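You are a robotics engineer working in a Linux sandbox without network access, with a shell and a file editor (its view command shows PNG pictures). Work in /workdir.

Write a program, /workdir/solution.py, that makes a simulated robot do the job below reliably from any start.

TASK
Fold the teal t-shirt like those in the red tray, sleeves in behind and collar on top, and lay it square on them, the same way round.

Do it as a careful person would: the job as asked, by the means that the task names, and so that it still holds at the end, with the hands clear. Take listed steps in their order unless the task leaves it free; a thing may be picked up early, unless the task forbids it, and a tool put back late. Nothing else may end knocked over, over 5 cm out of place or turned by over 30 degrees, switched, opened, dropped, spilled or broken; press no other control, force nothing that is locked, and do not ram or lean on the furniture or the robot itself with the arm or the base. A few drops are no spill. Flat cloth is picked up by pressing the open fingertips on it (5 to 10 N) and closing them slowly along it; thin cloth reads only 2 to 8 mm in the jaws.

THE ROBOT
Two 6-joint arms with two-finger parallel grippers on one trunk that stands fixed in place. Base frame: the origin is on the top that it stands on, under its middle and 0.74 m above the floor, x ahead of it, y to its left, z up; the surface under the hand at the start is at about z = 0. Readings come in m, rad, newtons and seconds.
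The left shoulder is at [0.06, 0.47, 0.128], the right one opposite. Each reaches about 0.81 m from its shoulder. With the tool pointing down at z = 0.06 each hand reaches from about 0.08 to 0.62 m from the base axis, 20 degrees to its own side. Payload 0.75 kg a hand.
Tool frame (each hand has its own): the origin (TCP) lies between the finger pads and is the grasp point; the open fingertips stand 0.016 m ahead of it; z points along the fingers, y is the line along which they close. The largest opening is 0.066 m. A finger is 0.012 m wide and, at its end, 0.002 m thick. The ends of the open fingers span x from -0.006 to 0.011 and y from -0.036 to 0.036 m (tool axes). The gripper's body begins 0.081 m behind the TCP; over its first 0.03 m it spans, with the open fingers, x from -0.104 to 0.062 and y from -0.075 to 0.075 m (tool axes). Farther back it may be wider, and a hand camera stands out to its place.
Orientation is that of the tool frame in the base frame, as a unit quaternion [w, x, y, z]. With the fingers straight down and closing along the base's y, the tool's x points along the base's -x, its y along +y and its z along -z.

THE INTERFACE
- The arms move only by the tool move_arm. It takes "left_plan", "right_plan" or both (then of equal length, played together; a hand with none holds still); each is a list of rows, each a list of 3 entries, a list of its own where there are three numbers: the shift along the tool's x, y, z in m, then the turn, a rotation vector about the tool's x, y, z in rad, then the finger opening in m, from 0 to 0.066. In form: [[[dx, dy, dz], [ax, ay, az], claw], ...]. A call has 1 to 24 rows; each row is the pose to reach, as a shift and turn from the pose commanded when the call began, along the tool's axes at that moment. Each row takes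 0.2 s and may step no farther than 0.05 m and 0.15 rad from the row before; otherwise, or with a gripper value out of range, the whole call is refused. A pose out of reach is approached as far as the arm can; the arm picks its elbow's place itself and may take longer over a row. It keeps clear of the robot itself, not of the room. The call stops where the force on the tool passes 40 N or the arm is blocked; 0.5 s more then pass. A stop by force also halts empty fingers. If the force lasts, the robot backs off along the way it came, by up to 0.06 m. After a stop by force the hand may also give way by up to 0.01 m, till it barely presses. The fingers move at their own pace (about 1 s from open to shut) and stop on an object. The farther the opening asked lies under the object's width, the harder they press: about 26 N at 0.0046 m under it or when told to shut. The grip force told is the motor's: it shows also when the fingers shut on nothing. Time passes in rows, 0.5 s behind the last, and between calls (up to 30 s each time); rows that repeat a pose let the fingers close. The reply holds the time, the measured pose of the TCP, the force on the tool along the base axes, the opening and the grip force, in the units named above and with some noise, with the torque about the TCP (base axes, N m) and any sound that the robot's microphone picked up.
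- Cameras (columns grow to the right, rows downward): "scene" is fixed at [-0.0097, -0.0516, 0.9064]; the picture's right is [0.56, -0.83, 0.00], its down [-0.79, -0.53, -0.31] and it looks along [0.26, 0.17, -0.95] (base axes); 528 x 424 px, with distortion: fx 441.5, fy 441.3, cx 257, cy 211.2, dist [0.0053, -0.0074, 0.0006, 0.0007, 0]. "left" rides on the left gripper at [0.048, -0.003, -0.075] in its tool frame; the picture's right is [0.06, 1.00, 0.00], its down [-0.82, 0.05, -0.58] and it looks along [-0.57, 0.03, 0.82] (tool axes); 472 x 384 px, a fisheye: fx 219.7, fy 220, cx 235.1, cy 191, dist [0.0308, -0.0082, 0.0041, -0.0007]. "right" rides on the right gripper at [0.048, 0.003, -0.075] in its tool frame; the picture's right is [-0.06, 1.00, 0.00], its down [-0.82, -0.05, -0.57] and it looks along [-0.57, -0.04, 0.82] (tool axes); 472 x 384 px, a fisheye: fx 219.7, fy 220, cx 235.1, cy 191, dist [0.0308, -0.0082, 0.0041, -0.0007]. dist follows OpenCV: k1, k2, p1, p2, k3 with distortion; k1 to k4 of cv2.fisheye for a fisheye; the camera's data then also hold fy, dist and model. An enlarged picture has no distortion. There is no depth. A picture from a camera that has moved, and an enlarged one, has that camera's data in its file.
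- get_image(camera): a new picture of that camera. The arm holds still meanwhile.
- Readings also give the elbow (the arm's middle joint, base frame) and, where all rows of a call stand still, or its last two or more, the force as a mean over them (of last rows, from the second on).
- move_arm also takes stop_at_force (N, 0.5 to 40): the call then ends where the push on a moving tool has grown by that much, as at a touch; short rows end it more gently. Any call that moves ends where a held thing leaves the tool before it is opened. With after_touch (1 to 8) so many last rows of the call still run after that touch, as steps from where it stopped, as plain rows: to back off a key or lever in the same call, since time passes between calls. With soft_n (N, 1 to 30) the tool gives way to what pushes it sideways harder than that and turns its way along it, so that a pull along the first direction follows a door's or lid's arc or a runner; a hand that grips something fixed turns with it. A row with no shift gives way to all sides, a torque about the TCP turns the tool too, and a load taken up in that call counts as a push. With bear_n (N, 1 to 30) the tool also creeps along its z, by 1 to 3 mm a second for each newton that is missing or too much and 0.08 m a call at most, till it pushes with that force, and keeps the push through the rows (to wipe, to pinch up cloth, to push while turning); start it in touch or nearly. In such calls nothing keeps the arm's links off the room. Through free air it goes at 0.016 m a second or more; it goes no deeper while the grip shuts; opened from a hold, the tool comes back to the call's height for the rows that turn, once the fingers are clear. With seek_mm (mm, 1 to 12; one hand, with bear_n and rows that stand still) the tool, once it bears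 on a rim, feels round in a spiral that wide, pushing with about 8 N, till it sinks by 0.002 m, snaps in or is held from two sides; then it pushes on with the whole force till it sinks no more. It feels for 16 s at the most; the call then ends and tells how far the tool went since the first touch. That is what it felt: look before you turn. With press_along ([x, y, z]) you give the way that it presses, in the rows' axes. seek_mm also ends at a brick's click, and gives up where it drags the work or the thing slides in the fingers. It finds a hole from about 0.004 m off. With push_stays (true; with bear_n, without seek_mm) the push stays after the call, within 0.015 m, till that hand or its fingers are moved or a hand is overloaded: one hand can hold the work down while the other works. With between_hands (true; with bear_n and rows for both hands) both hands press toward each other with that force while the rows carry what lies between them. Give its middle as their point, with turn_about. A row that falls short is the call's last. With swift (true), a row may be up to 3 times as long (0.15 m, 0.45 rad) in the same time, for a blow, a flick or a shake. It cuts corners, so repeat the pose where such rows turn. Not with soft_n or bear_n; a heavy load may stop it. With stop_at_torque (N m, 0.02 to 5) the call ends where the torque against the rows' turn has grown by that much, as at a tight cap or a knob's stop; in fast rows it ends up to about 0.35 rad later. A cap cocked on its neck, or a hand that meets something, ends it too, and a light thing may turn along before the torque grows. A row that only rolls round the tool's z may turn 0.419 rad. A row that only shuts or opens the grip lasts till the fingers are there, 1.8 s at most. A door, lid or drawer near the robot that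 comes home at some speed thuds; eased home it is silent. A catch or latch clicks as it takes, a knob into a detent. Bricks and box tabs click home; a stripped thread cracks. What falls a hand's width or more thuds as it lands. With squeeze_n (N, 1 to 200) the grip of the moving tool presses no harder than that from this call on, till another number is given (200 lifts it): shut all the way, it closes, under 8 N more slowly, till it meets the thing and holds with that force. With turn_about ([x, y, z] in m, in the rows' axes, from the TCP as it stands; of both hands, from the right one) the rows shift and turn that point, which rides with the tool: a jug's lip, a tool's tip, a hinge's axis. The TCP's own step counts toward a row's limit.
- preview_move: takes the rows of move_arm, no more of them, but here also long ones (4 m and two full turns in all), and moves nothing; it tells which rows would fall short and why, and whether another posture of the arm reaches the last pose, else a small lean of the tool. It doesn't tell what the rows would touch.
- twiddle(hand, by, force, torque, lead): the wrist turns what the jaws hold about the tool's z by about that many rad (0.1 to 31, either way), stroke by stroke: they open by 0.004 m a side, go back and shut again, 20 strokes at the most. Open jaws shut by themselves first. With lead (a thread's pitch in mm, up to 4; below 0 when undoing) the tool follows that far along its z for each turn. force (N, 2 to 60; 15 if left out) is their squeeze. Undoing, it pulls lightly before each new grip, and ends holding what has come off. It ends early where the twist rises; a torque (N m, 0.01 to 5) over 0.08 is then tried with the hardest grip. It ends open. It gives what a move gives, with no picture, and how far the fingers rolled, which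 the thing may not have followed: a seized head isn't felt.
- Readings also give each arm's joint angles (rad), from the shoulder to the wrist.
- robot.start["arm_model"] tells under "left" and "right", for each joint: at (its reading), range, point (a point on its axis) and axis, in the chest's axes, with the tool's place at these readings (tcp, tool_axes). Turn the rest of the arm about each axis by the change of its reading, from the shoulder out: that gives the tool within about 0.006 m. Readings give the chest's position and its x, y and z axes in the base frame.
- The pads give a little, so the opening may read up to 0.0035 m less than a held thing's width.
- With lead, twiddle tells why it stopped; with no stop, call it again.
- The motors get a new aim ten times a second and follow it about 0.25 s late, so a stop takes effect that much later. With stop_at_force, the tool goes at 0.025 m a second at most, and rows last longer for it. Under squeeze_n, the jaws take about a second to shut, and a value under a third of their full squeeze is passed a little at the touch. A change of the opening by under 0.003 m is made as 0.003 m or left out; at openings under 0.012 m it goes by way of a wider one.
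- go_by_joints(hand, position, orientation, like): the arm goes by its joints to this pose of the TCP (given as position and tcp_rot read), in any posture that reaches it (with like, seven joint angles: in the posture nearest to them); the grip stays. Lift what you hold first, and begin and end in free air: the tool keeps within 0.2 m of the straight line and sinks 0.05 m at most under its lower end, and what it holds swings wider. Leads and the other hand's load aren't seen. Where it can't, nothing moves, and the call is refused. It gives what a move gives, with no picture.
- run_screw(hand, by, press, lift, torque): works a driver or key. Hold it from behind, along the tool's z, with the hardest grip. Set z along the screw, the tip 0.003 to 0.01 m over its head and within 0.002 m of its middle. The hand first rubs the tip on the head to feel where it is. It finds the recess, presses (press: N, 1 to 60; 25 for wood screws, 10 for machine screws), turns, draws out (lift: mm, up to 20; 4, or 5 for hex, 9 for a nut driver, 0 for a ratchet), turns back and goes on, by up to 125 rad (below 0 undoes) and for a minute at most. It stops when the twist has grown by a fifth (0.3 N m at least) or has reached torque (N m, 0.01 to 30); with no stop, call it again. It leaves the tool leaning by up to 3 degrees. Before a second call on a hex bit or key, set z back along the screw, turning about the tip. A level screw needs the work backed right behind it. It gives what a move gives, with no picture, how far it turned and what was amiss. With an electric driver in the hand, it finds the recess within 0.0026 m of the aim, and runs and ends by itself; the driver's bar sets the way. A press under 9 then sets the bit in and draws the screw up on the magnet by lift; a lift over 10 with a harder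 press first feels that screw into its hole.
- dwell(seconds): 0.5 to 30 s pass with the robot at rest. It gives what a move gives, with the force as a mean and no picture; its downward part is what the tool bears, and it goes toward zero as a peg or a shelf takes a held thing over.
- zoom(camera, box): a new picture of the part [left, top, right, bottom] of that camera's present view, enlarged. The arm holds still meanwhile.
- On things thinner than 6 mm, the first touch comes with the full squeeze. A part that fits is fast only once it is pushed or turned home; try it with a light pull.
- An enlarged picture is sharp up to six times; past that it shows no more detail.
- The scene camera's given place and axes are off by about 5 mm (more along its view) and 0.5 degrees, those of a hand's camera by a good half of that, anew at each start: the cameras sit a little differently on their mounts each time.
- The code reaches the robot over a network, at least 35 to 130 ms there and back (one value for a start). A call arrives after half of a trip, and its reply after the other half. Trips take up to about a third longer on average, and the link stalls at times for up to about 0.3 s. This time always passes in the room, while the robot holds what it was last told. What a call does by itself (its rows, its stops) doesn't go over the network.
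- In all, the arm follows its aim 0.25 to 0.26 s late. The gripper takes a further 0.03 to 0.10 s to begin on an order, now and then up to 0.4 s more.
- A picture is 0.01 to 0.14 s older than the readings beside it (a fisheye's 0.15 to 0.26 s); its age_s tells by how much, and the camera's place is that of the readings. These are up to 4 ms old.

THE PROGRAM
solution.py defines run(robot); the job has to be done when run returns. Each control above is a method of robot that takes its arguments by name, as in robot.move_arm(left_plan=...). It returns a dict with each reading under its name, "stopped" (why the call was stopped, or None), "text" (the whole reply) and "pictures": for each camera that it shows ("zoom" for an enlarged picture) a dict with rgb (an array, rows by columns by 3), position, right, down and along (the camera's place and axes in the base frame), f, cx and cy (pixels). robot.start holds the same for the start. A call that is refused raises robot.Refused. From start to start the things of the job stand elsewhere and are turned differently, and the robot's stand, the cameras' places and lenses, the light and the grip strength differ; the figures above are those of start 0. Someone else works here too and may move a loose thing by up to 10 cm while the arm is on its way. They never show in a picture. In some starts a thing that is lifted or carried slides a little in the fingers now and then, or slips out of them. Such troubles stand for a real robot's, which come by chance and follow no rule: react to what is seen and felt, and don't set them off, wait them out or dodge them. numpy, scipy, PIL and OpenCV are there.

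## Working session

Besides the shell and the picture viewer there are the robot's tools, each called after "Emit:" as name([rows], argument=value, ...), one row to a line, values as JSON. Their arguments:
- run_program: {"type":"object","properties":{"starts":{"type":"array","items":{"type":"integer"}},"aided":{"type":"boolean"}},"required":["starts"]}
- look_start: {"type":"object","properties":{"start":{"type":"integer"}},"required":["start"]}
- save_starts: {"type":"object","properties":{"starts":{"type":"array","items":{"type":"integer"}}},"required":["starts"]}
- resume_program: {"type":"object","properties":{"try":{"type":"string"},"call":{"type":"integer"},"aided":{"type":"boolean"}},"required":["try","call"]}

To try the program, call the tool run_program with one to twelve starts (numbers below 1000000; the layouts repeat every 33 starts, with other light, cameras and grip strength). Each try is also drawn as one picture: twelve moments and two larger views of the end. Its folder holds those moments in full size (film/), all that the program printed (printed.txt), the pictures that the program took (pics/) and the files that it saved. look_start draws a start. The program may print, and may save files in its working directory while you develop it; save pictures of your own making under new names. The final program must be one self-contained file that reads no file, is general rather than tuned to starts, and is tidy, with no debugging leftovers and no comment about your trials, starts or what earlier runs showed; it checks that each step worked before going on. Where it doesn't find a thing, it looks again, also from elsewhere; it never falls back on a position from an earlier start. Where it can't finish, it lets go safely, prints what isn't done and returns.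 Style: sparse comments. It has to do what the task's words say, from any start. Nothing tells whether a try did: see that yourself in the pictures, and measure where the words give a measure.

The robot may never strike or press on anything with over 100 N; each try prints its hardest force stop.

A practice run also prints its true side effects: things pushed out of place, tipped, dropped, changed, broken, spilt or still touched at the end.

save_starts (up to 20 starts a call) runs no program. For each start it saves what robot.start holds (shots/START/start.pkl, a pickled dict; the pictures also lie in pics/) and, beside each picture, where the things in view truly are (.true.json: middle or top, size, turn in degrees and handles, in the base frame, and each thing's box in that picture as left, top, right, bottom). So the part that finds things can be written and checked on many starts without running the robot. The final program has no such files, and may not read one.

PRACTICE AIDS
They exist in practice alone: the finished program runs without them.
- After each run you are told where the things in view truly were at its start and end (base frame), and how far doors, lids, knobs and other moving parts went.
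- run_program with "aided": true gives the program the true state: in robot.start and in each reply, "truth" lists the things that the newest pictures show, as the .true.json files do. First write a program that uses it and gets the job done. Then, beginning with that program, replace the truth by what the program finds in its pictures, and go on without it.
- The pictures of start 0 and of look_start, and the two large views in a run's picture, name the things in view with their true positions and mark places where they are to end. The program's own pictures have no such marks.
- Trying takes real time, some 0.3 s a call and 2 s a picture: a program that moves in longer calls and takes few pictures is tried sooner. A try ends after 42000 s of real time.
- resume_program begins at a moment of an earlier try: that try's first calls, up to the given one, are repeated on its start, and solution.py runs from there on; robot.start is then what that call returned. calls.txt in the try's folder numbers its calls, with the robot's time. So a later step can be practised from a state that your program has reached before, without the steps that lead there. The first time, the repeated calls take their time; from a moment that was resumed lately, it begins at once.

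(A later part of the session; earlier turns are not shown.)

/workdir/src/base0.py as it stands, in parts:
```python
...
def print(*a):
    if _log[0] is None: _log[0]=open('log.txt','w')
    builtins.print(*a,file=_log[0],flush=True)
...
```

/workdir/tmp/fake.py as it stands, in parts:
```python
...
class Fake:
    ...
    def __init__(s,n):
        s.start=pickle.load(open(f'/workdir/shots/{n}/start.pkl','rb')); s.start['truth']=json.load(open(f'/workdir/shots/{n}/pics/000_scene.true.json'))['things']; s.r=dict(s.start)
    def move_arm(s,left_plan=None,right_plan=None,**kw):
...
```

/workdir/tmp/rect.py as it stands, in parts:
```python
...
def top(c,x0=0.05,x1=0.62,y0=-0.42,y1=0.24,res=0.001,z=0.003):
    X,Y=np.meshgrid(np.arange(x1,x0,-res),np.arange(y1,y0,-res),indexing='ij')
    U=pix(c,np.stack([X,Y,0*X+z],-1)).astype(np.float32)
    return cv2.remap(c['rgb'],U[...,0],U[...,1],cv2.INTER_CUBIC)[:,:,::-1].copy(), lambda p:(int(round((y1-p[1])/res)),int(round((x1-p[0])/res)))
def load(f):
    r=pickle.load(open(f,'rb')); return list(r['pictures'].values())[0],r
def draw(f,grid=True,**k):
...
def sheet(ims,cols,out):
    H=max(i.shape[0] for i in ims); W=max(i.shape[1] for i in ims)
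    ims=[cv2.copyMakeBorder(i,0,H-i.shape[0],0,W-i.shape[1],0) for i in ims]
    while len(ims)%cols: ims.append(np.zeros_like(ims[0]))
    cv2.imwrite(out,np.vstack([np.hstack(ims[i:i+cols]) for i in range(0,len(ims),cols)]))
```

View /workdir/start0/pics/000_scene.png

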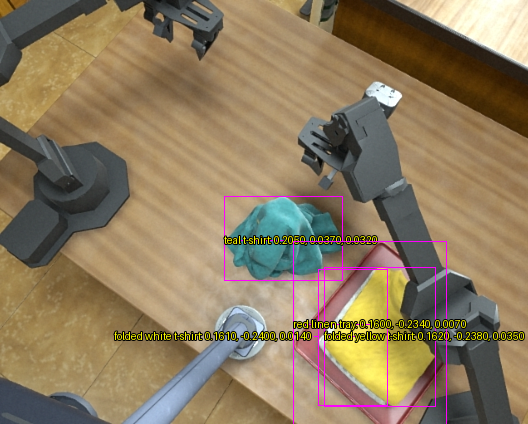

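Emit:
run_program(starts=[1,2,14,18,21,30], aided=true)

```text
start 1: the program ran to its end; ended at 101 s after 65 calls; force stops 0; side effects: none; picture: runs/008_start1/film.png
truly, at the start (base frame, m): teal t-shirt middle [0.224, -0.034, 0.032], its own corners (two of the hem, then the upper outer ends) [[0.303, -0.045, 0.001], [0.23, -0.038, 0.001], [0.195, 0.073, 0.001], [0.263, -0.12, 0.001]], the middle of its top edge [0.147, 0.005, 0.005], 20% lying open; folded yellow t-shirt middle [0.33, 0.279, 0.035], turned 94.0 degrees; folded white t-shirt middle [0.329, 0.274, 0.014], turned 91.0 degrees; red linen tray middle [0.333, 0.276, 0.007], turned 93.0 degrees
truly, at the end (base frame, m): teal t-shirt middle [0.368, -0.082, 0.01], its own corners (two of the hem, then the upper outer ends) [[0.177, -0.235, 0.01], [0.164, 0.043, 0.007], [0.414, -0.023, 0.022], [0.476, -0.238, 0.013]], the middle of its top edge [0.531, 0.006, 0.002], 56% lying open; folded yellow t-shirt middle [0.329, 0.283, 0.035], turned 95.0 degrees; folded white t-shirt middle [0.329, 0.277, 0.014], turned 92.0 degrees; red linen tray middle [0.332, 0.281, 0.007], turned 94.0 degrees

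start 2: the program ran to its end; ended at 101 s after 66 calls; force stops 0; side effects: none; picture: runs/008_start2/film.png
truly, at the start (base frame, m): teal t-shirt middle [0.281, -0.073, 0.032], its own corners (two of the hem, then the upper outer ends) [[0.36, -0.076, 0.001], [0.287, -0.077, 0.001], [0.242, 0.03, 0.001], [0.328, -0.155, 0.001]], the middle of its top edge [0.2, -0.042, 0.005], 21% lying open; folded yellow t-shirt middle [0.313, 0.336, 0.035], turned 81.0 degrees; folded white t-shirt middle [0.315, 0.338, 0.014], turned 78.0 degrees; red linen tray middle [0.316, 0.333, 0.007], turned 80.0 degrees
truly, at the end (base frame, m): teal t-shirt middle [0.379, -0.067, 0.01], its own corners (two of the hem, then the upper outer ends) [[0.168, -0.188, 0.004], [0.272, 0.088, 0.002], [0.394, 0.0, 0.02], [0.459, -0.242, 0.003]], the middle of its top edge [0.539, 0.003, 0.002], 55% lying open; folded yellow t-shirt middle [0.313, 0.336, 0.035], turned 81.0 degrees; folded white t-shirt middle [0.315, 0.338, 0.014], turned 78.0 degrees; red linen tray middle [0.316, 0.333, 0.007], turned 80.0 degrees

start 14: the program ran to its end; ended at 95 s after 64 calls; force stops 0; side effects: none; picture: runs/008_start14/film.png
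truly, at the start (base frame, m): teal t-shirt middle [0.303, 0.013, 0.032], its own corners (two of the hem, then the upper outer ends) [[0.381, 0.026, 0.001], [0.31, 0.01, 0.001], [0.244, 0.107, 0.001], [0.365, -0.058, 0.001]], the middle of its top edge [0.217, 0.028, 0.005], 21% lying open; folded yellow t-shirt middle [0.381, 0.356, 0.035], turned 84.0 degrees; folded white t-shirt middle [0.383, 0.358, 0.014], turned 81.0 degrees; red linen tray middle [0.384, 0.352, 0.007], turned 83.0 degrees
truly, at the end (base frame, m): teal t-shirt middle [0.383, -0.038, 0.012], its own corners (two of the hem, then the upper outer ends) [[0.243, -0.212, 0.011], [0.227, 0.03, 0.004], [0.412, 0.028, 0.019], [0.45, -0.118, 0.001]], the middle of its top edge [0.53, 0.07, 0.002], 44% lying open; folded yellow t-shirt middle [0.381, 0.356, 0.035], turned 84.0 degrees; folded white t-shirt middle [0.383, 0.358, 0.014], turned 81.0 degrees; red linen tray middle [0.384, 0.352, 0.007], turned 83.0 degrees

start 18: the program ran to its end; ended at 82 s after 51 calls; force stops 0; side effects: none; picture: runs/008_start18/film.png
truly, at the start (base frame, m): teal t-shirt middle [0.285, 0.036, 0.032], its own corners (two of the hem, then the upper outer ends) [[0.363, 0.05, 0.001], [0.292, 0.034, 0.001], [0.225, 0.129, 0.001], [0.348, -0.034, 0.001]], the middle of its top edge [0.199, 0.05, 0.005], 21% lying open; folded yellow t-shirt middle [0.338, 0.336, 0.035], turned 86.0 degrees; folded white t-shirt middle [0.34, 0.336, 0.014], turned 84.0 degrees; red linen tray middle [0.341, 0.333, 0.007], turned 85.0 degrees
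truly, at the end (base frame, m): teal t-shirt middle [0.347, -0.094, 0.007], its own corners (two of the hem, then the upper outer ends) [[0.163, -0.235, 0.004], [0.109, -0.036, 0.017], [0.443, -0.024, 0.02], [0.498, -0.218, 0.014]], the middle of its top edge [0.53, -0.044, 0.008], 55% lying open; folded yellow t-shirt middle [0.338, 0.336, 0.035], turned 86.0 degrees; folded white t-shirt middle [0.34, 0.336, 0.014], turned 84.0 degrees; red linen tray middle [0.341, 0.333, 0.007], turned 85.0 degrees

start 21: the program ran to its end; ended at 74 s after 41 calls; force stops 0; side effects: none; picture: runs/008_start21/film.png
truly, at the start (base frame, m): teal t-shirt middle [0.22, -0.035, 0.032], its own corners (two of the hem, then the upper outer ends) [[0.298, -0.02, 0.001], [0.227, -0.037, 0.001], [0.158, 0.057, 0.001], [0.285, -0.104, 0.001]], the middle of its top edge [0.134, -0.023, 0.005], 21% lying open; folded yellow t-shirt middle [0.351, 0.321, 0.035], turned 98.0 degrees; folded white t-shirt middle [0.351, 0.313, 0.014], turned 95.0 degrees; red linen tray middle [0.355, 0.318, 0.007], turned 96.0 degrees
truly, at the end (base frame, m): teal t-shirt middle [0.346, -0.076, 0.009], its own corners (two of the hem, then the upper outer ends) [[0.11, -0.113, 0.015], [0.135, -0.058, 0.014], [0.423, -0.063, 0.011], [0.434, -0.072, 0.026]], the middle of its top edge [0.543, -0.082, -0.004], 46% lying open; folded yellow t-shirt middle [0.351, 0.321, 0.035], turned 98.0 degrees; folded white t-shirt middle [0.351, 0.313, 0.014], turned 95.0 degrees; red linen tray middle [0.355, 0.318, 0.007], turned 96.0 degrees

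start 30: the program ran to its end; ended at 112 s after 67 calls; force stops 0; side effects: none; picture: runs/008_start30/film.png
truly, at the start (base frame, m): teal t-shirt middle [0.269, 0.011, 0.032], its own corners (two of the hem, then the upper outer ends) [[0.348, -0.002, 0.001], [0.275, 0.006, 0.001], [0.241, 0.117, 0.001], [0.307, -0.076, 0.001]], the middle of its top edge [0.192, 0.05, 0.005], 21% lying open; folded yellow t-shirt middle [0.351, 0.326, 0.035], turned 120.0 degrees; folded white t-shirt middle [0.355, 0.328, 0.014], turned 118.0 degrees; red linen tray middle [0.355, 0.325, 0.007], turned 119.0 degrees
truly, at the end (base frame, m): teal t-shirt middle [0.349, -0.096, 0.011], its own corners (two of the hem, then the upper outer ends) [[0.168, -0.123, 0.011], [0.152, 0.018, 0.002], [0.379, -0.037, 0.023], [0.463, -0.232, 0.003]], the middle of its top edge [0.514, -0.027, 0.009], 45% lying open; folded yellow t-shirt middle [0.351, 0.326, 0.035], turned 120.0 degrees; folded white t-shirt middle [0.355, 0.328, 0.014], turned 118.0 degrees; red linen tray middle [0.355, 0.325, 0.007], turned 119.0 degrees
```

```bash
cd /workdir && ls runs/008_start1 runs/008_start21 && cat > tmp/sh.py <<'E'
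import sys; sys.path.insert(0,'/workdir/tmp')
from rect import *
run=sys.argv[1]; pat=sys.argv[2]; cols=int(sys.argv[3]); res=float(sys.argv[4]) if len(sys.argv)>4 else 0.0015
fs=[]
for d in sorted(glob.glob(f'/workdir/runs/{run}'),key=lambda d:int(d.split('start')[-1])):
    for p in pat.split(','): fs+=sorted(glob.glob(f'{d}/r*_{p}.pkl'))
sheet([draw(f,res=res) for f in fs],cols,'/workdir/tmp/v.png'); print(len(fs))
E
rm -f tmp/v.png; python3 tmp/sh.py '008_*' Zs1,Zs2 4
```

```text
runs/008_start1:
calls.txt
film
film.png
log.txt
pics
printed.txt
r001_s1.pkl
r002_Zs1.pkl
r003_press_left.pkl
r004_press_right.pkl
r005_shut_left.pkl
r006_shut_right.pkl
r007_s2.pkl
r008_Zs2.pkl
r009_s3.pkl
r010_Zs3.pkl
r011_f1.pkl
r012_Zf1.pkl
r013_f2.pkl
r014_Zf2.pkl
r015_f3.pkl
r016_Zf3.pkl
r017_f4.pkl
r018_Zf4.pkl
r019_end.pkl
r020_Zend.pkl
solution.py

runs/008_start21:
calls.txt
film
film.png
log.txt
pics
printed.txt
r001_s1.pkl
r002_Zs1.pkl
r003_press_left.pkl
r004_press_right.pkl
r005_shut_left.pkl
r006_shut_right.pkl
r007_s2.pkl
r008_Zs2.pkl
r009_f1.pkl
r010_Zf1.pkl
r011_f2.pkl
r012_Zf2.pkl
r013_end.pkl
r014_Zend.pkl
solution.py
12
```

View /workdir/tmp/v.png

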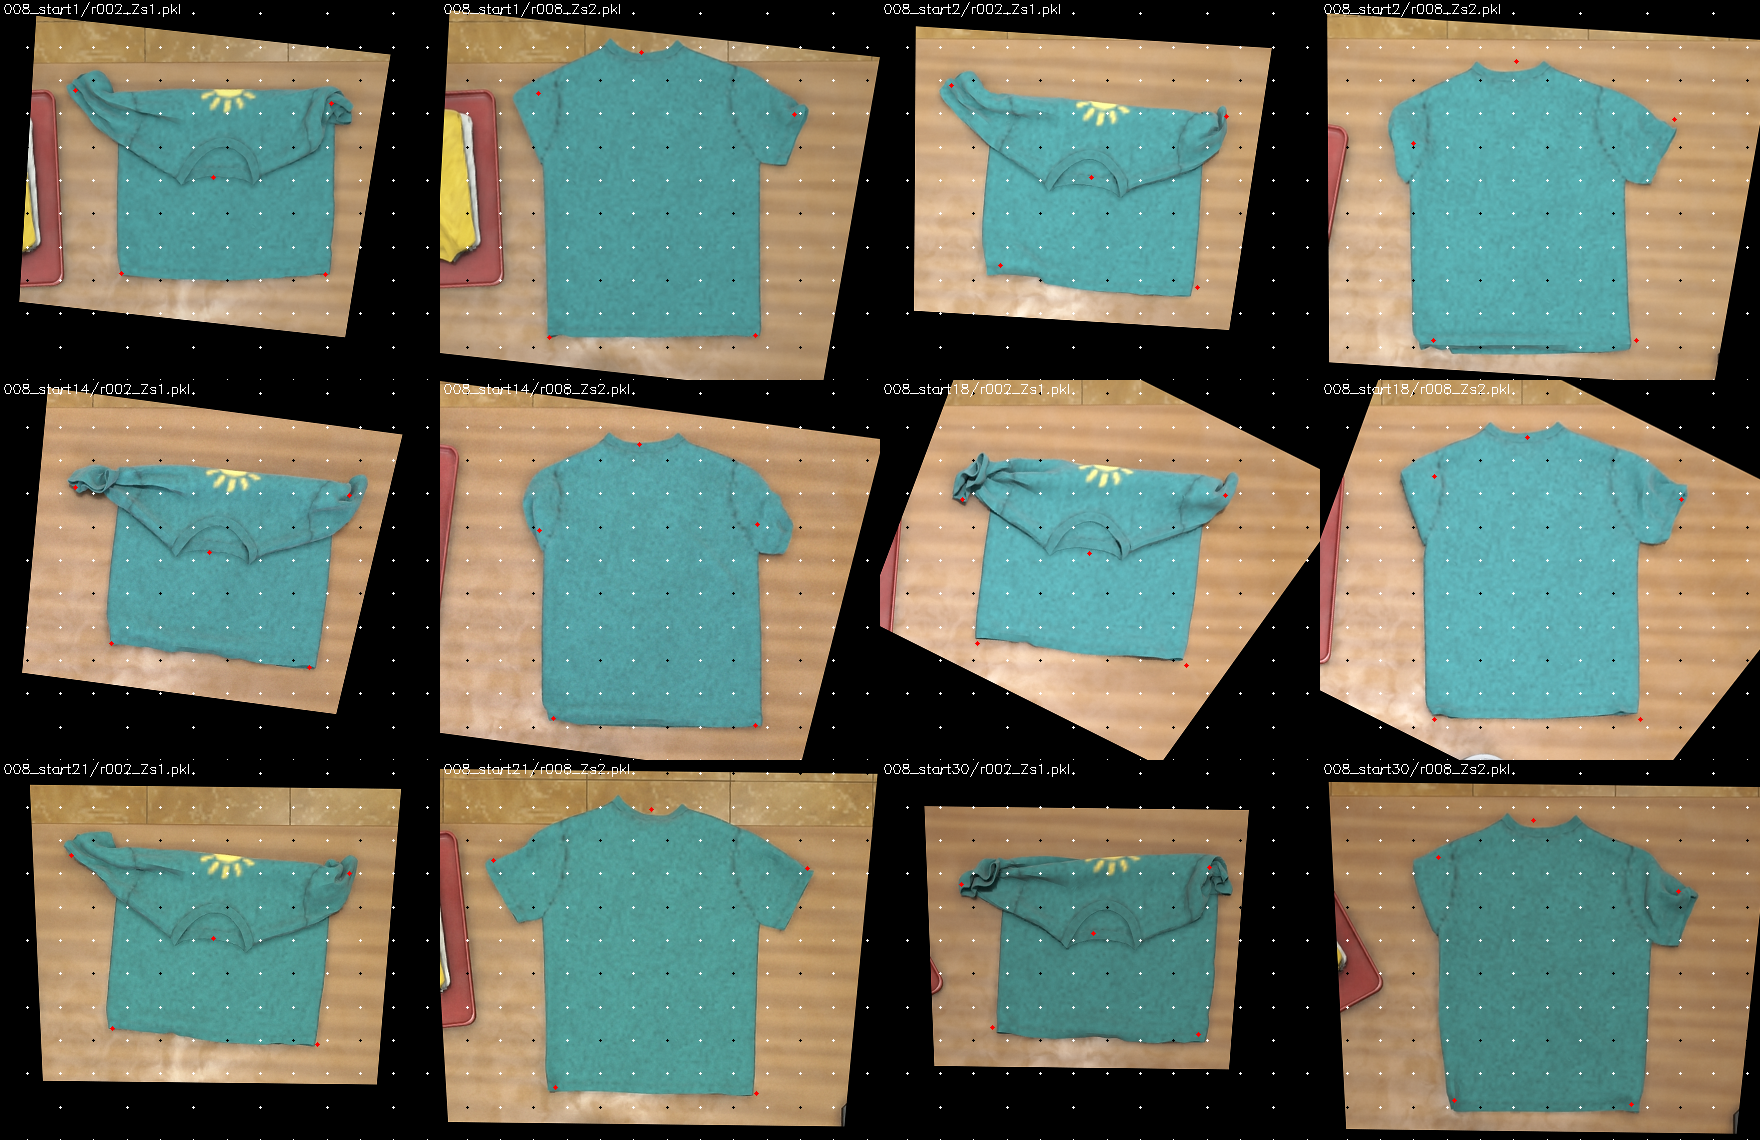

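```bash
cd /workdir && rm -f tmp/v.png; python3 - <<'E'
import sys; sys.path.insert(0,'/workdir/tmp')
from rect import *
ims=[]
for s in (1,2,14,18,21,30):
    row=[]
    for p in ('Zs3','Zf1','Zf2','Zf3','Zf4'):
        f=glob.glob(f'/workdir/runs/008_start{s}/r*_{p}.pkl')
        row.append(draw(f[0],res=0.0017) if f else np.zeros((10,10,3),np.uint8))
    ims+=row
sheet(ims[:15],5,'/workdir/tmp/v.png'); sheet(ims[15:],5,'/workdir/tmp/v2.png')
E
cat runs/008_start21/log.txt | cut -c1-220 | grep -v "^s[0-9]\|^f[0-9]\|^end"
```

```text
  mv1 t=2.2 w=15 n=7  | l [0.16, 0.035, 0.045] e[4, -2, 5] r1 F[0, -1, 3] g45.1/0 | r [0.285, -0.101, 0.047] e[0, 3, 7] r0 F[1, 0, 3] g45.1/0
  mv2 t=3.1 w=41 n=2  | l [0.159, 0.037, 0.019] e[7, -3, 7] r1 F[1, -1, 3] g44.8/0 | r [0.285, -0.101, 0.023] e[2, 4, 11] r1 F[-1, -1, 10] g44.8/0
  mv3 t=6.2 w=168 n=1  | l [0.157, 0.036, 0.018] e[4, -4, 7] r1 F[-1, 0, 7] g5.4/15 | r [0.286, -0.098, 0.023] e[3, 7, 11] r2 F[1, 3, 10] g6.1/18
  mv4 t=10.6 w=327 n=19  | l [0.451, 0.112, 0.033] e[-9, -4, 3] r1 F[-6, 2, -1] g5.4/15 | r [0.454, -0.268, 0.032] e[-7, 7, 2] r1 F[-3, -1, 0] g6.1/17
  mv5 t=11.8 w=357 n=1  | l [0.456, 0.117, 0.033] e[-4, 2, 3] r0 F[-5, 4, 0] g40.3/0 | r [0.457, -0.273, 0.032] e[-3, 2, 2] r1 F[-5, -3, 1] g40.0/0
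  mv6 t=14.5 w=393 n=11  | l [0.254, 0.468, 0.198] e[4, -2, -2] r1 F[4, 0, 2] g40.3/0 | r [0.254, -0.52, 0.198] e[4, 1, -2] r1 F[3, -1, 2] g40.0/0
  pic1 call7 s1
  pic2 call8 Zs1
  mv9 t=17.2 w=402 n=10  | l [0.222, 0.064, 0.043] e[1, 4, 3] r0 F[-2, 4, 0] g30.4/0 | r [0.202, -0.223, 0.046] e[3, 1, 6] r1 F[0, 0, 2] g30.4/0
  mv10 t=18.3 w=412 n=2  | l [0.223, 0.055, 0.018] e[3, -2, 6] r1 F[0, -1, 2] g30.4/0 | r [0.201, -0.221, 0.021] e[4, 3, 9] r1 F[-1, -2, 16] g29.8/0
  pic3 call11 press_left
  pic4 call12 press_right
  mv13 t=21.0 w=477 n=1  | l [0.222, 0.056, 0.017] e[2, -1, 5] r1 F[0, 3, 3] g1.9/16 | r [0.2, -0.218, 0.021] e[4, 6, 9] r2 F[-1, 0, 15] g4.8/16
  pic5 call14 shut_left
  pic6 call15 shut_right
  mv16 t=24.7 w=546 n=14  | l [0.423, 0.054, 0.478] e[3, -4, -12] r2 F[-1, 0, -4] g1.9/16 | r [0.42, -0.216, 0.484] e[1, 2, -6] r1 F[5, 3, 7] g4.5/15
  mv17 t=29.2 w=668 n=20  | l [0.124, 0.056, 0.019] e[4, -2, -5] r1 F[2, -7, -1] g1.9/16 | r [0.122, -0.215, 0.024] e[2, 3, 0] r1 F[2, 4, -2] g4.2/14
  mv18 t=30.4 w=701 n=1  | l [0.124, 0.056, 0.019] e[4, -1, -5] r1 F[1, -4, -2] g29.8/0 | r [0.121, -0.215, 0.024] e[1, 2, 0] r0 F[0, 2, -1] g30.1/0
  mv19 t=33.2 w=731 n=11  | l [0.249, 0.47, 0.198] e[-1, -1, -3] r1 F[-2, 1, -3] g29.8/0 | r [0.247, -0.518, 0.195] e[-3, 2, -5] r1 F[-2, 1, -2] g30.4/0
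  pic7 call20 s2
  pic8 call21 Zs2
  mv22 t=36.7 w=743 n=14  | l [0.421, 0.132, 0.045] e[2, -1, 5] r1 F[1, 1, 1] g29.8/0 | r [0.143, 0.068, 0.04] e[2, -4, 0] r1 F[-1, -7, 0] g30.4/0
  mv23 t=37.7 w=753 n=2  | l [0.421, 0.131, 0.019] e[3, -3, 7] r1 F[0, -2, 2] g29.8/0 | r [0.144, 0.076, 0.026] e[4, 1, 14] r1 F[-1, -8, 15] g31.0/2
  mv24 t=40.4 w=831 n=1  | l [0.421, 0.132, 0.018] e[3, -2, 6] r1 F[0, -1, 4] g3.5/15 | r [0.144, 0.078, 0.026] e[5, 3, 14] r1 F[0, -4, 12] g2.6/17
  mv25 t=42.9 w=893 n=9  | l [0.423, -0.105, 0.029] e[0, 2, 1] r1 F[-3, 4, 2] g3.5/16 | r [0.144, -0.052, 0.027] e[1, 2, -1] r0 F[2, 6, 4] g2.6/16
  mv26 t=43.9 w=925 n=1  | l [0.425, -0.106, 0.027] e[3, 1, -1] r0 F[5, -7, 4] g25.3/0 | r [0.145, -0.053, 0.026] e[2, 1, -2] r1 F[0, 4, 3] g25.3/0
  mv27 t=46.1 w=965 n=8  | l [0.34, 0.178, 0.14] e[4, -3, 0] r0 F[2, -4, 0] g25.3/0 | r [0.2, -0.284, 0.14] e[3, 3, 0] r1 F[2, 3, 0] g25.6/0
  pic9 call28 f1
  pic10 call29 Zf1
  mv30 t=49.2 w=978 n=12  | l [0.246, 0.468, 0.195] e[-5, -2, -5] r1 F[-1, 0, -3] g25.3/0 | r [0.247, -0.518, 0.196] e[-3, 2, -4] r1 F[-2, 1, -2] g25.6/0
  mv31 t=53.4 w=992 n=17  | r [0.427, -0.288, 0.045] e[2, 3, 5] r1 F[2, 1, 2] g30.4/0 | l [0.156, -0.23, 0.036] e[1, 3, -4] r1 F[-2, 10, 0] g30.4/0
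  mv32 t=55.1 w=1022 n=3  | r [0.426, -0.288, 0.019] e[2, 5, 7] r1 F[1, 1, 11] g29.8/1 | l [0.156, -0.23, 0.02] e[3, -6, 12] r2 F[1, -6, 9] g30.4/0
  mv33 t=60.7 w=1170 n=1  | r [0.426, -0.288, 0.019] e[2, 5, 7] r1 F[0, 1, 9] g3.5/14 | l [0.165, -0.229, 0.02] e[12, -4, 12] r2 F[2, -6, 8] g0.0/6
  mv34 t=63.0 w=1225 n=9  | r [0.419, -0.052, 0.031] e[-3, -2, 3] r0 F[-5, -7, 1] g3.5/15 | l [0.155, -0.117, 0.021] e[2, -1, -7] r1 F[0, -8, 0] g0.0/6
  mv35 t=68.6 w=1414 n=1  | r [0.42, -0.051, 0.031] e[-1, 0, 3] r0 F[-2, -3, 2] g25.3/0 | l [0.155, -0.117, 0.022] e[2, 0, -6] r1 F[0, -6, -1] g25.0/0
  mv36 t=70.8 w=1464 n=8  | r [0.338, -0.286, 0.138] e[2, -1, -3] r0 F[4, 2, 1] g25.3/0 | l [0.204, 0.176, 0.141] e[3, -1, 1] r1 F[3, -4, 0] g25.0/0
  pic11 call37 f2
  pic12 call38 Zf2
  mv39 t=73.9 w=1477 n=12  | l [0.247, 0.468, 0.196] e[-3, -2, -4] r1 F[-2, 0, -3] g25.0/0 | r [0.249, -0.519, 0.197] e[-1, 1, -3] r1 F[2, -1, 0] g25.3/0
  pic13 call40 end
  pic14 call41 Zend
```

View /workdir/tmp/v.png

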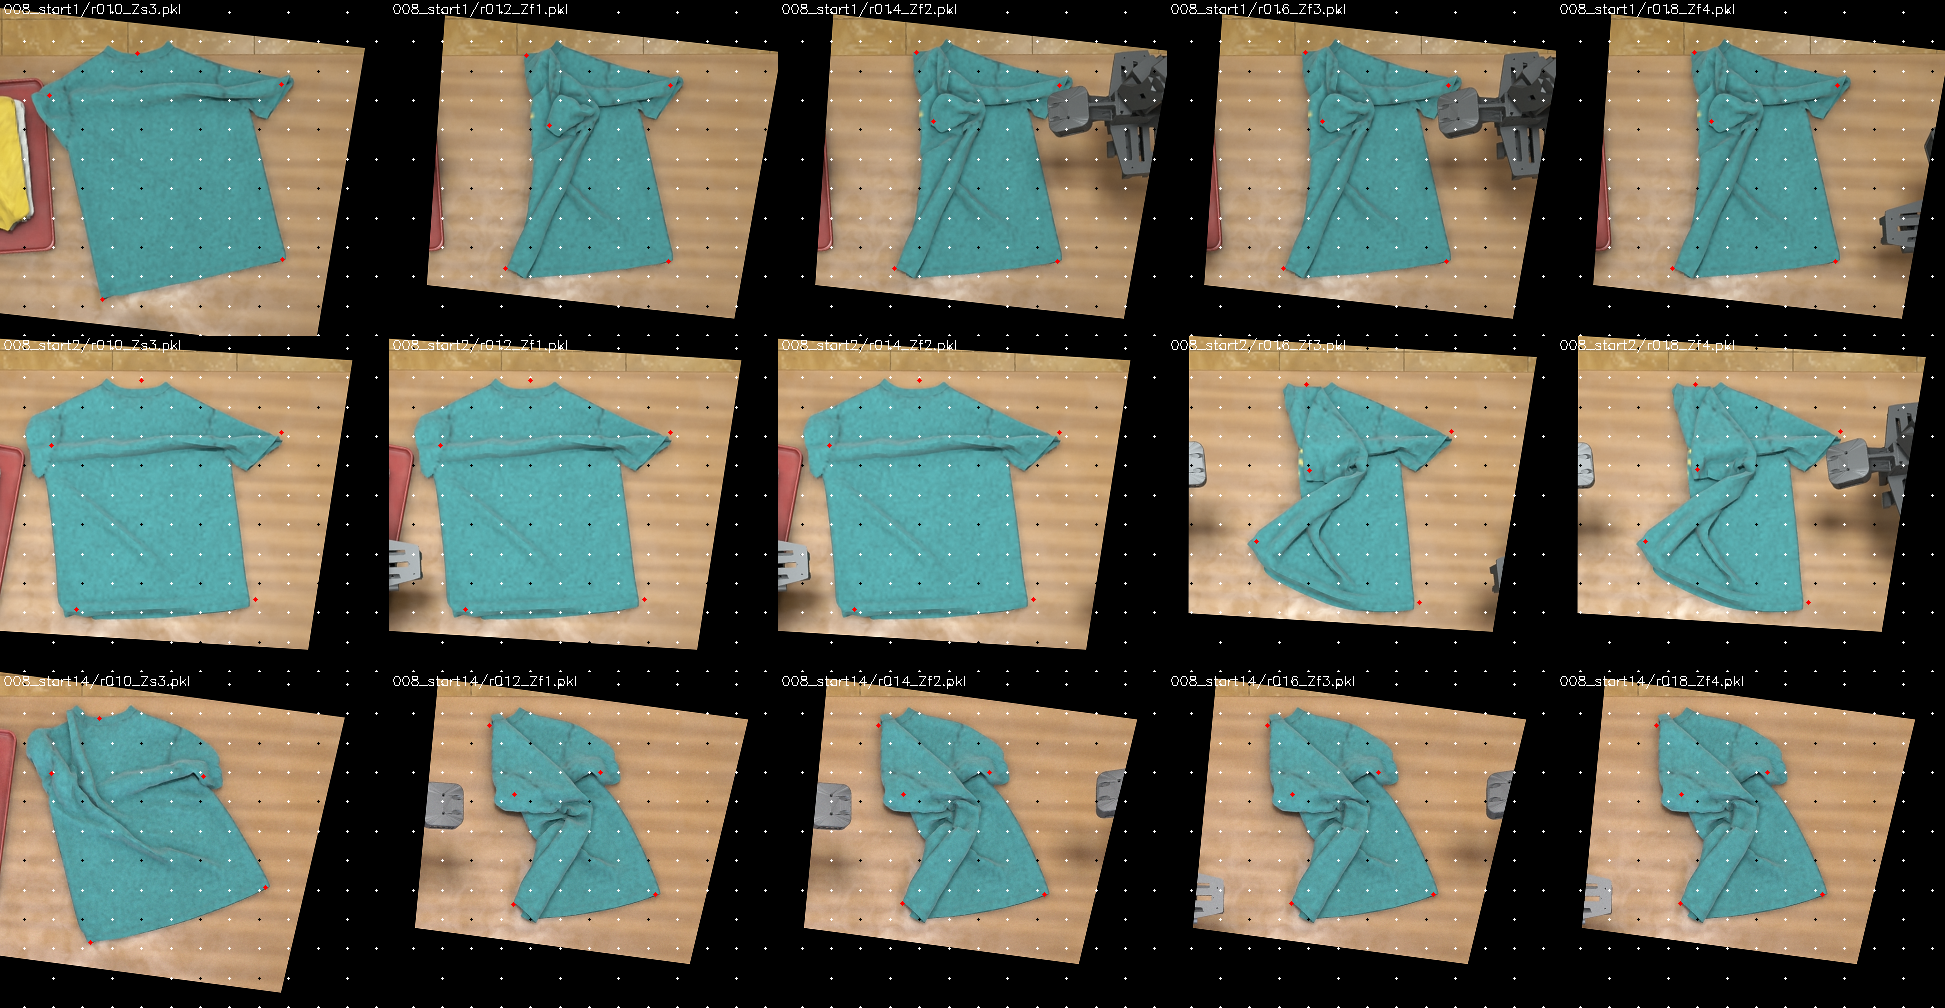

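View /workdir/tmp/v2.png

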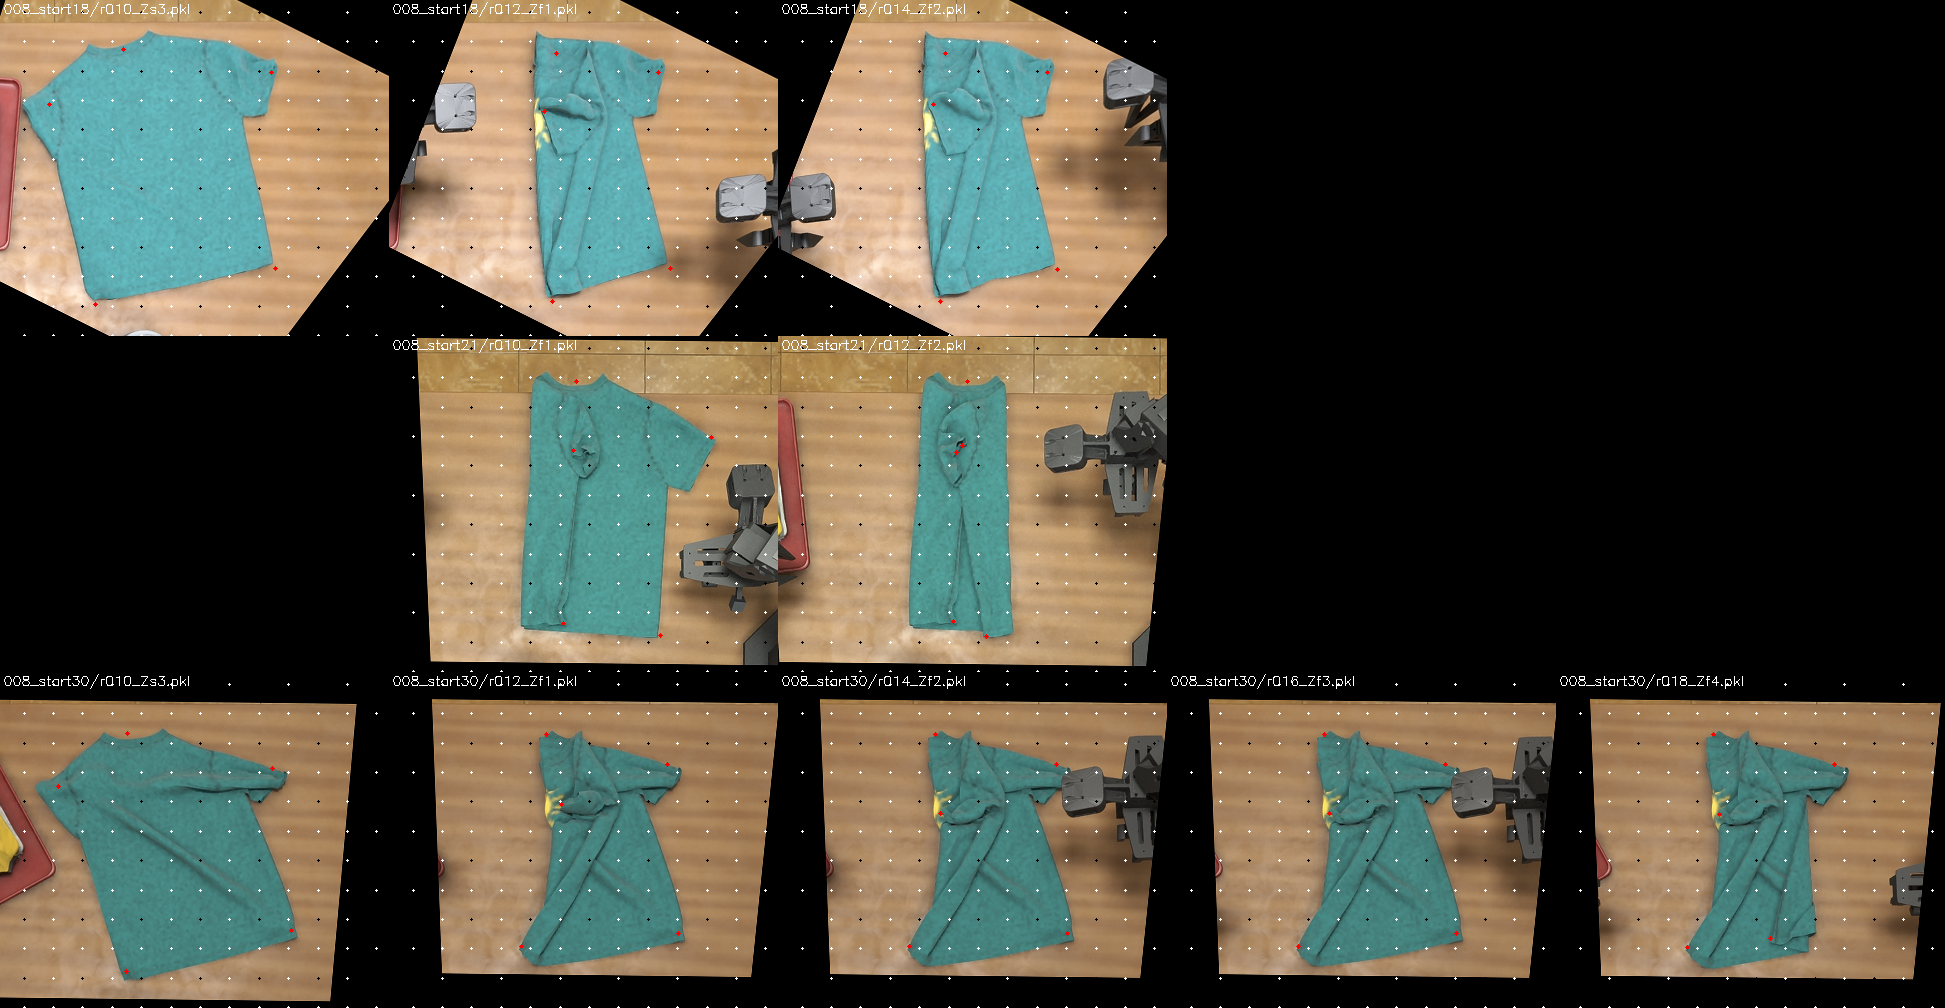

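```bash
cd /workdir
python3 - <<'E'
import json,numpy as np
for n in range(33):
    T=json.load(open(f'shots/{n}/pics/000_scene.true.json'))['things']
    tr=[t for t in T if 'tray' in t['name']]; te=[t for t in T if 'teal' in t['name']][0]
    if n==0: print(T)
    if not tr: print(n,'no tray',te['centre']); continue
    t=tr[0]; c=np.array(t['centre'][:2]); a=np.radians(t.get('turn_deg',t.get('turn',0)) if 'turn' in t or 'turn_deg' in t else [v for k,v in t.items() if 'yaw' in k or 'turn' in k][0])
    e=np.array([np.cos(a),np.sin(a)]); f=np.array([-e[1],e[0]])
    P=np.array([c+i*.1225*e+j*.145*f for i in(-1,1) for j in(-1,1)]); P=P[np.argsort(abs(P[:,1]))[:2]]; P=P[np.argsort(P[:,0])]
    print(n,c,round(np.degrees(a)),np.round(P,2).tolist(),te['centre'][:2],[t['name'] for t in T if not any(k in t['name'] for k in('shirt','tray'))])
E
```

```text
[{'name': 'teal t-shirt', 'centre': [0.205, 0.037, 0.032], 'corners': [[0.254, -0.08, 0.008], [0.304, -0.006, 0.002], [0.133, 0.136, 0.003], [0.104, 0.087, 0.004]], 'top_z': 0.111, 'own_corners': [[0.126, 0.032, 0.001], [0.198, 0.041, 0.001], [0.255, -0.061, 0.001], [0.149, 0.114, 0.001]], 'lies_open': 0.21, 'neck': [0.289, 0.015, 0.005], 'box': [224, 196, 342, 280]}, {'name': 'folded yellow t-shirt', 'centre': [0.162, -0.238, 0.035], 'size': [0.189, 0.229, 0.021], 'yaw': -97.0, 'tilt': 0, 'foot_top_z': [0.025, 0.046], 'box': [324, 267, 435, 406]}, {'name': 'folded white t-shirt', 'centre': [0.161, -0.24, 0.014], 'size': [0.189, 0.229, 0.021], 'yaw': -99.0, 'tilt': 0, 'foot_top_z': [0.002, 0.026], 'box': [318, 269, 387, 405]}, {'name': 'red linen tray', 'centre': [0.16, -0.234, 0.007], 'size': [0.245, 0.29, 0.013], 'yaw': -98.0, 'tilt': 0, 'foot_top_z': [0.0, 0.013], 'box': [293, 241, 446, 431]}]
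0 [ 0.16  -0.234] -98 [[0.03, -0.09], [0.32, -0.13]] [0.205, 0.037] []
1 [0.333 0.276] 93 [[0.19, 0.15], [0.48, 0.16]] [0.224, -0.034] []
2 [0.316 0.333] 80 [[0.15, 0.24], [0.44, 0.19]] [0.281, -0.073] []
3 [0.354 0.288] 107 [[0.25, 0.13], [0.53, 0.21]] [0.356, -0.089] []
4 [0.393 0.218] 93 [[0.25, 0.09], [0.54, 0.1]] [0.323, -0.081] []
5 [0.362 0.263] 96 [[0.23, 0.13], [0.52, 0.16]] [0.417, -0.047] []
6 [0.367 0.327] 104 [[0.26, 0.17], [0.54, 0.24]] [0.416, 0.083] []
7 [ 0.186 -0.215] -78 [[0.02, -0.13], [0.3, -0.07]] [0.22, 0.065] []
8 [0.413 0.307] 92 [[0.27, 0.18], [0.56, 0.19]] [0.415, 0.014] []
9 [0.358 0.31 ] 93 [[0.22, 0.18], [0.51, 0.2]] [0.257, -0.011] []
10 [0.418 0.265] 84 [[0.26, 0.16], [0.55, 0.13]] [0.356, -0.061] []
11 [0.338 0.266] 85 [[0.18, 0.16], [0.47, 0.13]] [0.376, -0.08] []
12 [0.411 0.231] 94 [[0.27, 0.1], [0.56, 0.12]] [0.357, -0.087] []
13 [0.424 0.279] 75 [[0.25, 0.2], [0.53, 0.12]] [0.326, -0.056] []
14 [0.384 0.352] 83 [[0.23, 0.25], [0.51, 0.21]] [0.303, 0.013] []
15 [ 0.182 -0.217] -79 [[0.02, -0.12], [0.3, -0.07]] [0.225, 0.056] []
16 [0.394 0.199] 87 [[0.24, 0.08], [0.53, 0.07]] [0.374, -0.125] []
17 [0.321 0.3  ] 86 [[0.17, 0.19], [0.46, 0.17]] [0.306, -0.056] []
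18 [0.341 0.333] 85 [[0.19, 0.22], [0.47, 0.2]] [0.285, 0.036] []
19 [0.367 0.286] 100 [[0.25, 0.14], [0.53, 0.19]] [0.293, -0.123] []
20 [0.418 0.297] 115 [[0.34, 0.12], [0.6, 0.25]] [0.332, -0.044] []
21 [0.355 0.318] 96 [[0.22, 0.18], [0.51, 0.21]] [0.22, -0.035] []
22 [0.36  0.235] 100 [[0.24, 0.09], [0.52, 0.14]] [0.366, -0.098] []
23 [0.341 0.392] 109 [[0.24, 0.23], [0.52, 0.32]] [0.351, 0.033] []
24 [0.356 0.231] 68 [[0.18, 0.17], [0.44, 0.06]] [0.298, -0.092] []
25 [0.416 0.248] 85 [[0.26, 0.14], [0.55, 0.11]] [0.323, -0.047] []
26 [0.312 0.328] 118 [[0.24, 0.15], [0.5, 0.29]] [0.283, -0.013] []
27 [0.28  0.251] 94 [[0.14, 0.12], [0.43, 0.14]] [0.32, -0.018] []
28 [0.426 0.372] 66 [[0.24, 0.32], [0.51, 0.2]] [0.324, 0.049] []
29 [0.378 0.358] 97 [[0.25, 0.22], [0.54, 0.25]] [0.348, -0.016] []
30 [0.355 0.325] 119 [[0.29, 0.15], [0.54, 0.29]] [0.269, 0.011] []
31 [0.411 0.331] 102 [[0.29, 0.18], [0.58, 0.24]] [0.434, -0.06] []
32 [0.317 0.286] 74 [[0.14, 0.21], [0.42, 0.13]] [0.29, 0.013] []
```

```bash
cd /workdir && rm -f tmp/v.png; python3 - <<'E'
import sys; sys.path.insert(0,'/workdir/tmp')
from rect import *
ims=[]
for n in range(33):
    s=pickle.load(open(f'/workdir/shots/{n}/start.pkl','rb')); c=s['pictures']['scene']
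    im,to=top(c,x0=-0.1,x1=0.75,y0=-0.6,y1=0.6,res=0.004)
    for x in (0,.5,.55,.6): cv2.line(im,to((x,-.6)),to((x,-.55)),(0,0,255),1); cv2.circle(im,to((x,0)),1,(0,0,255),-1)
    cv2.putText(im,str(n),(3,13),0,0.5,(255,255,255),1); ims.append(im)
sheet(ims,6,'/workdir/tmp/v.png')
E
```

```text
(no output)
```

View /workdir/tmp/v.png

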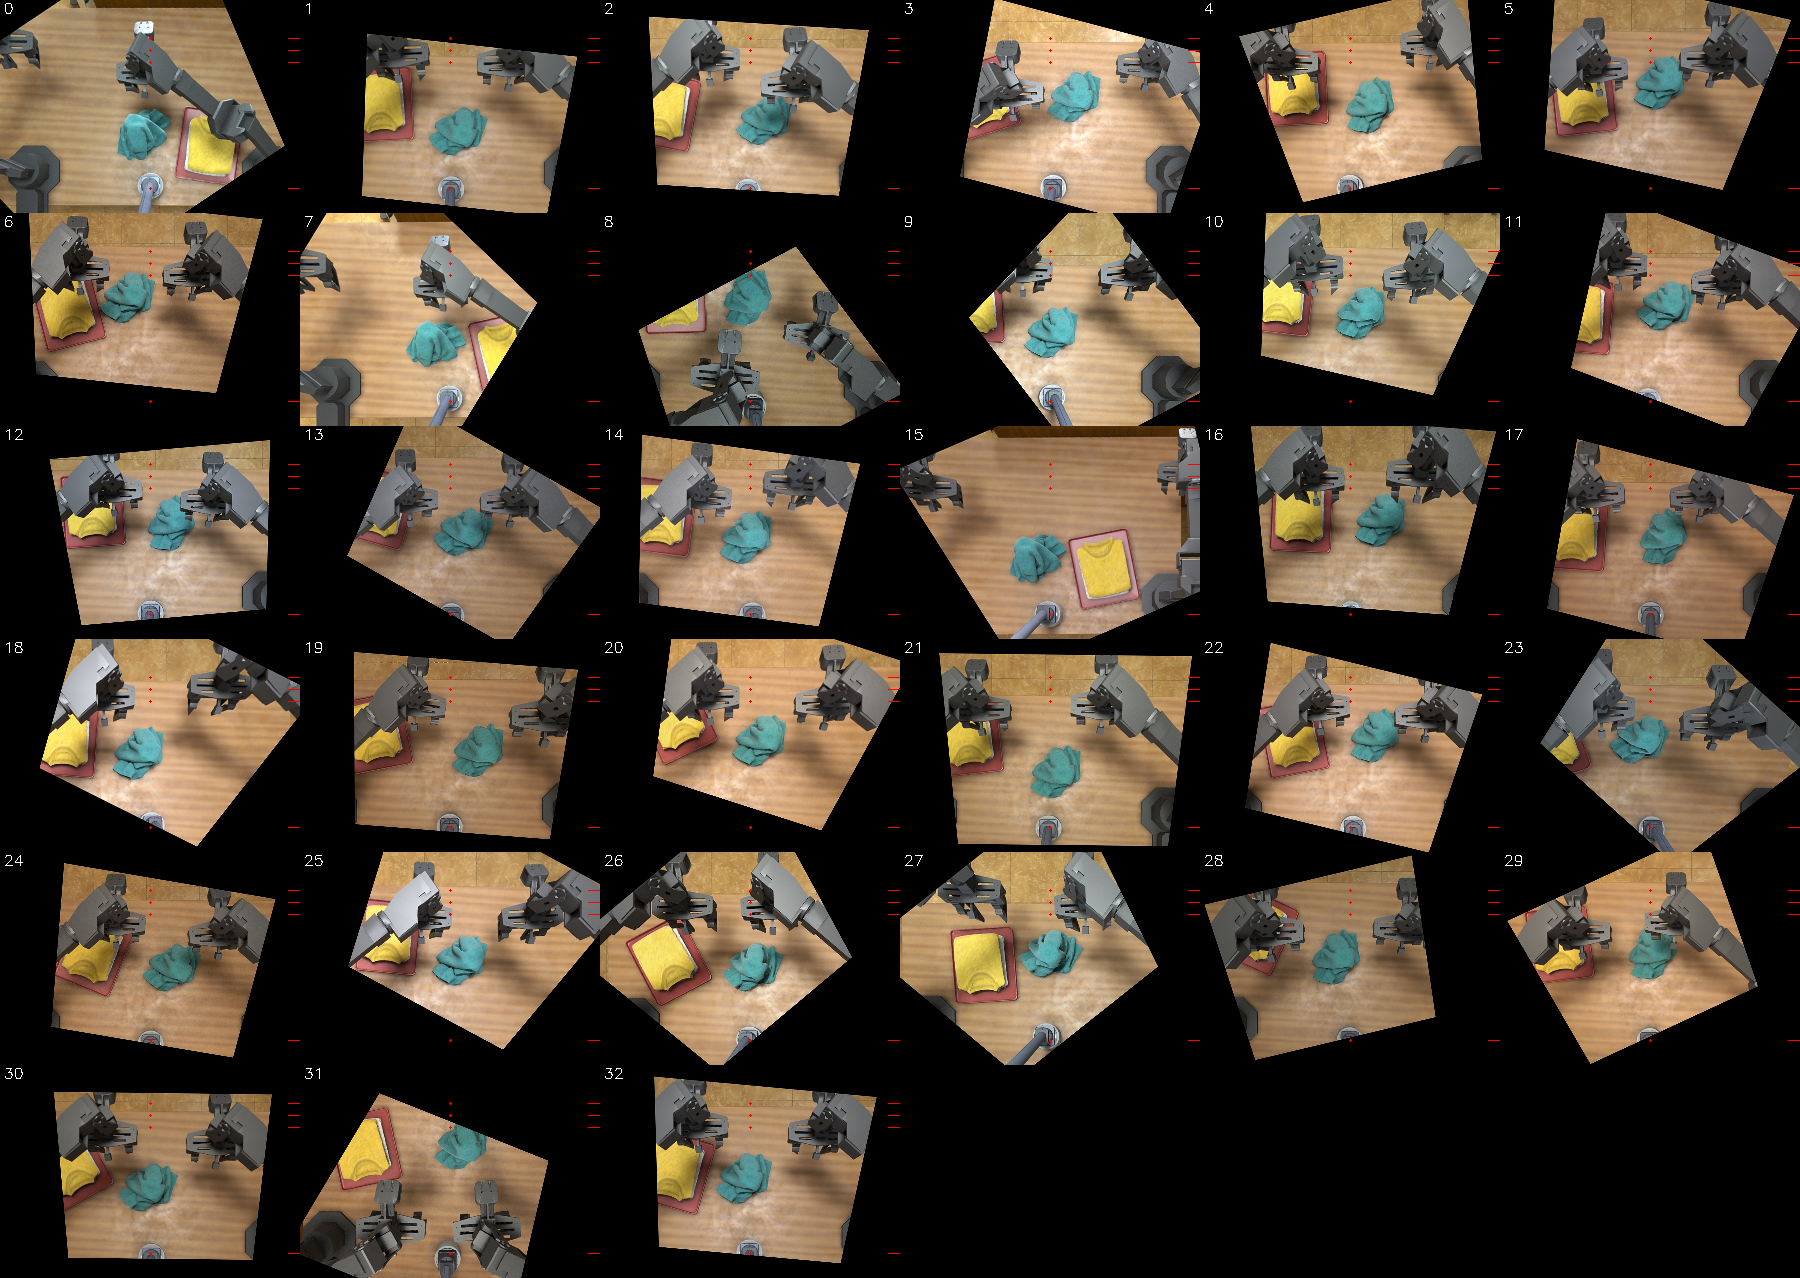

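```bash
cd /workdir && cat > solution.py <<'E'
import time,os
def run(robot):
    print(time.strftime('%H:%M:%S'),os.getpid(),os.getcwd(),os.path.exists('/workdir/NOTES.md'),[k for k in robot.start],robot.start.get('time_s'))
E
head -30 runs/008_start21/calls.txt | cut -c1-150
```

```text
1 2.2 s move_arm
2 3.1 s move_arm
3 6.2 s move_arm
4 10.6 s move_arm
5 11.8 s move_arm
6 14.5 s move_arm
7 14.6 s get_image
8 14.7 s zoom
9 17.2 s move_arm
10 18.3 s move_arm
11 18.4 s get_image
12 18.4 s get_image
13 21.0 s move_arm
14 21.1 s get_image
15 21.2 s get_image
16 24.7 s move_arm
17 29.2 s move_arm
18 30.4 s move_arm
19 33.2 s move_arm
20 33.2 s get_image
21 33.3 s zoom
22 36.7 s move_arm
23 37.7 s move_arm
24 40.4 s move_arm
25 42.9 s move_arm
26 43.9 s move_arm
27 46.1 s move_arm
28 46.1 s get_image
29 46.2 s zoom
30 49.2 s move_arm
```

Emit:
resume_program(try="008_start21", call=3)

```text
start 21: the program ran to its end; ended at 6 s after 0 calls; force stops 0; side effects: wash tee is still touched; picture: runs/009_start21/film.png
truly, at the start (base frame, m): teal t-shirt middle [0.22, -0.035, 0.032], its own corners (two of the hem, then the upper outer ends) [[0.298, -0.02, 0.001], [0.227, -0.037, 0.001], [0.158, 0.057, 0.001], [0.285, -0.104, 0.001]], the middle of its top edge [0.134, -0.023, 0.005], 21% lying open; folded yellow t-shirt middle [0.351, 0.321, 0.035], turned 98.0 degrees; folded white t-shirt middle [0.351, 0.313, 0.014], turned 95.0 degrees; red linen tray middle [0.355, 0.318, 0.007], turned 96.0 degrees
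truly, at the end (base frame, m): teal t-shirt middle [0.22, -0.032, 0.027], its own corners (two of the hem, then the upper outer ends) [[0.298, -0.02, 0.002], [0.226, -0.034, 0.001], [0.15, 0.051, 0.001], [0.288, -0.097, 0.007]], the middle of its top edge [0.131, -0.021, 0.004], 19% lying open; red linen tray middle [0.355, 0.318, 0.007], turned 96.0 degrees; folded white t-shirt middle [0.351, 0.313, 0.014], turned 95.0 degrees; folded yellow t-shirt middle [0.351, 0.321, 0.035], turned 98.0 degrees
12:56:21 2740 /workdir/runs/009_start21 True ['stopped', 'text', 'time_s', 'left_position', 'left_tcp_rot', 'left_force', 'left_mean force', 'left_wrist_torque', 'left_grip_width', 'left_grip_force', 'left_joint angles', 'left_elbow', 'right_position', 'right_tcp_rot', 'right_force', 'right_mean force', 'right_wrist_torque', 'right_grip_width', 'right_grip_force', 'right_joint angles', 'right_elbow', "left joints allow a turn about the tool's z of", "right joints allow a turn about the tool's z of", 'chest position', 'chest axes', 'pictures', 'arm_model'] 6.2
```

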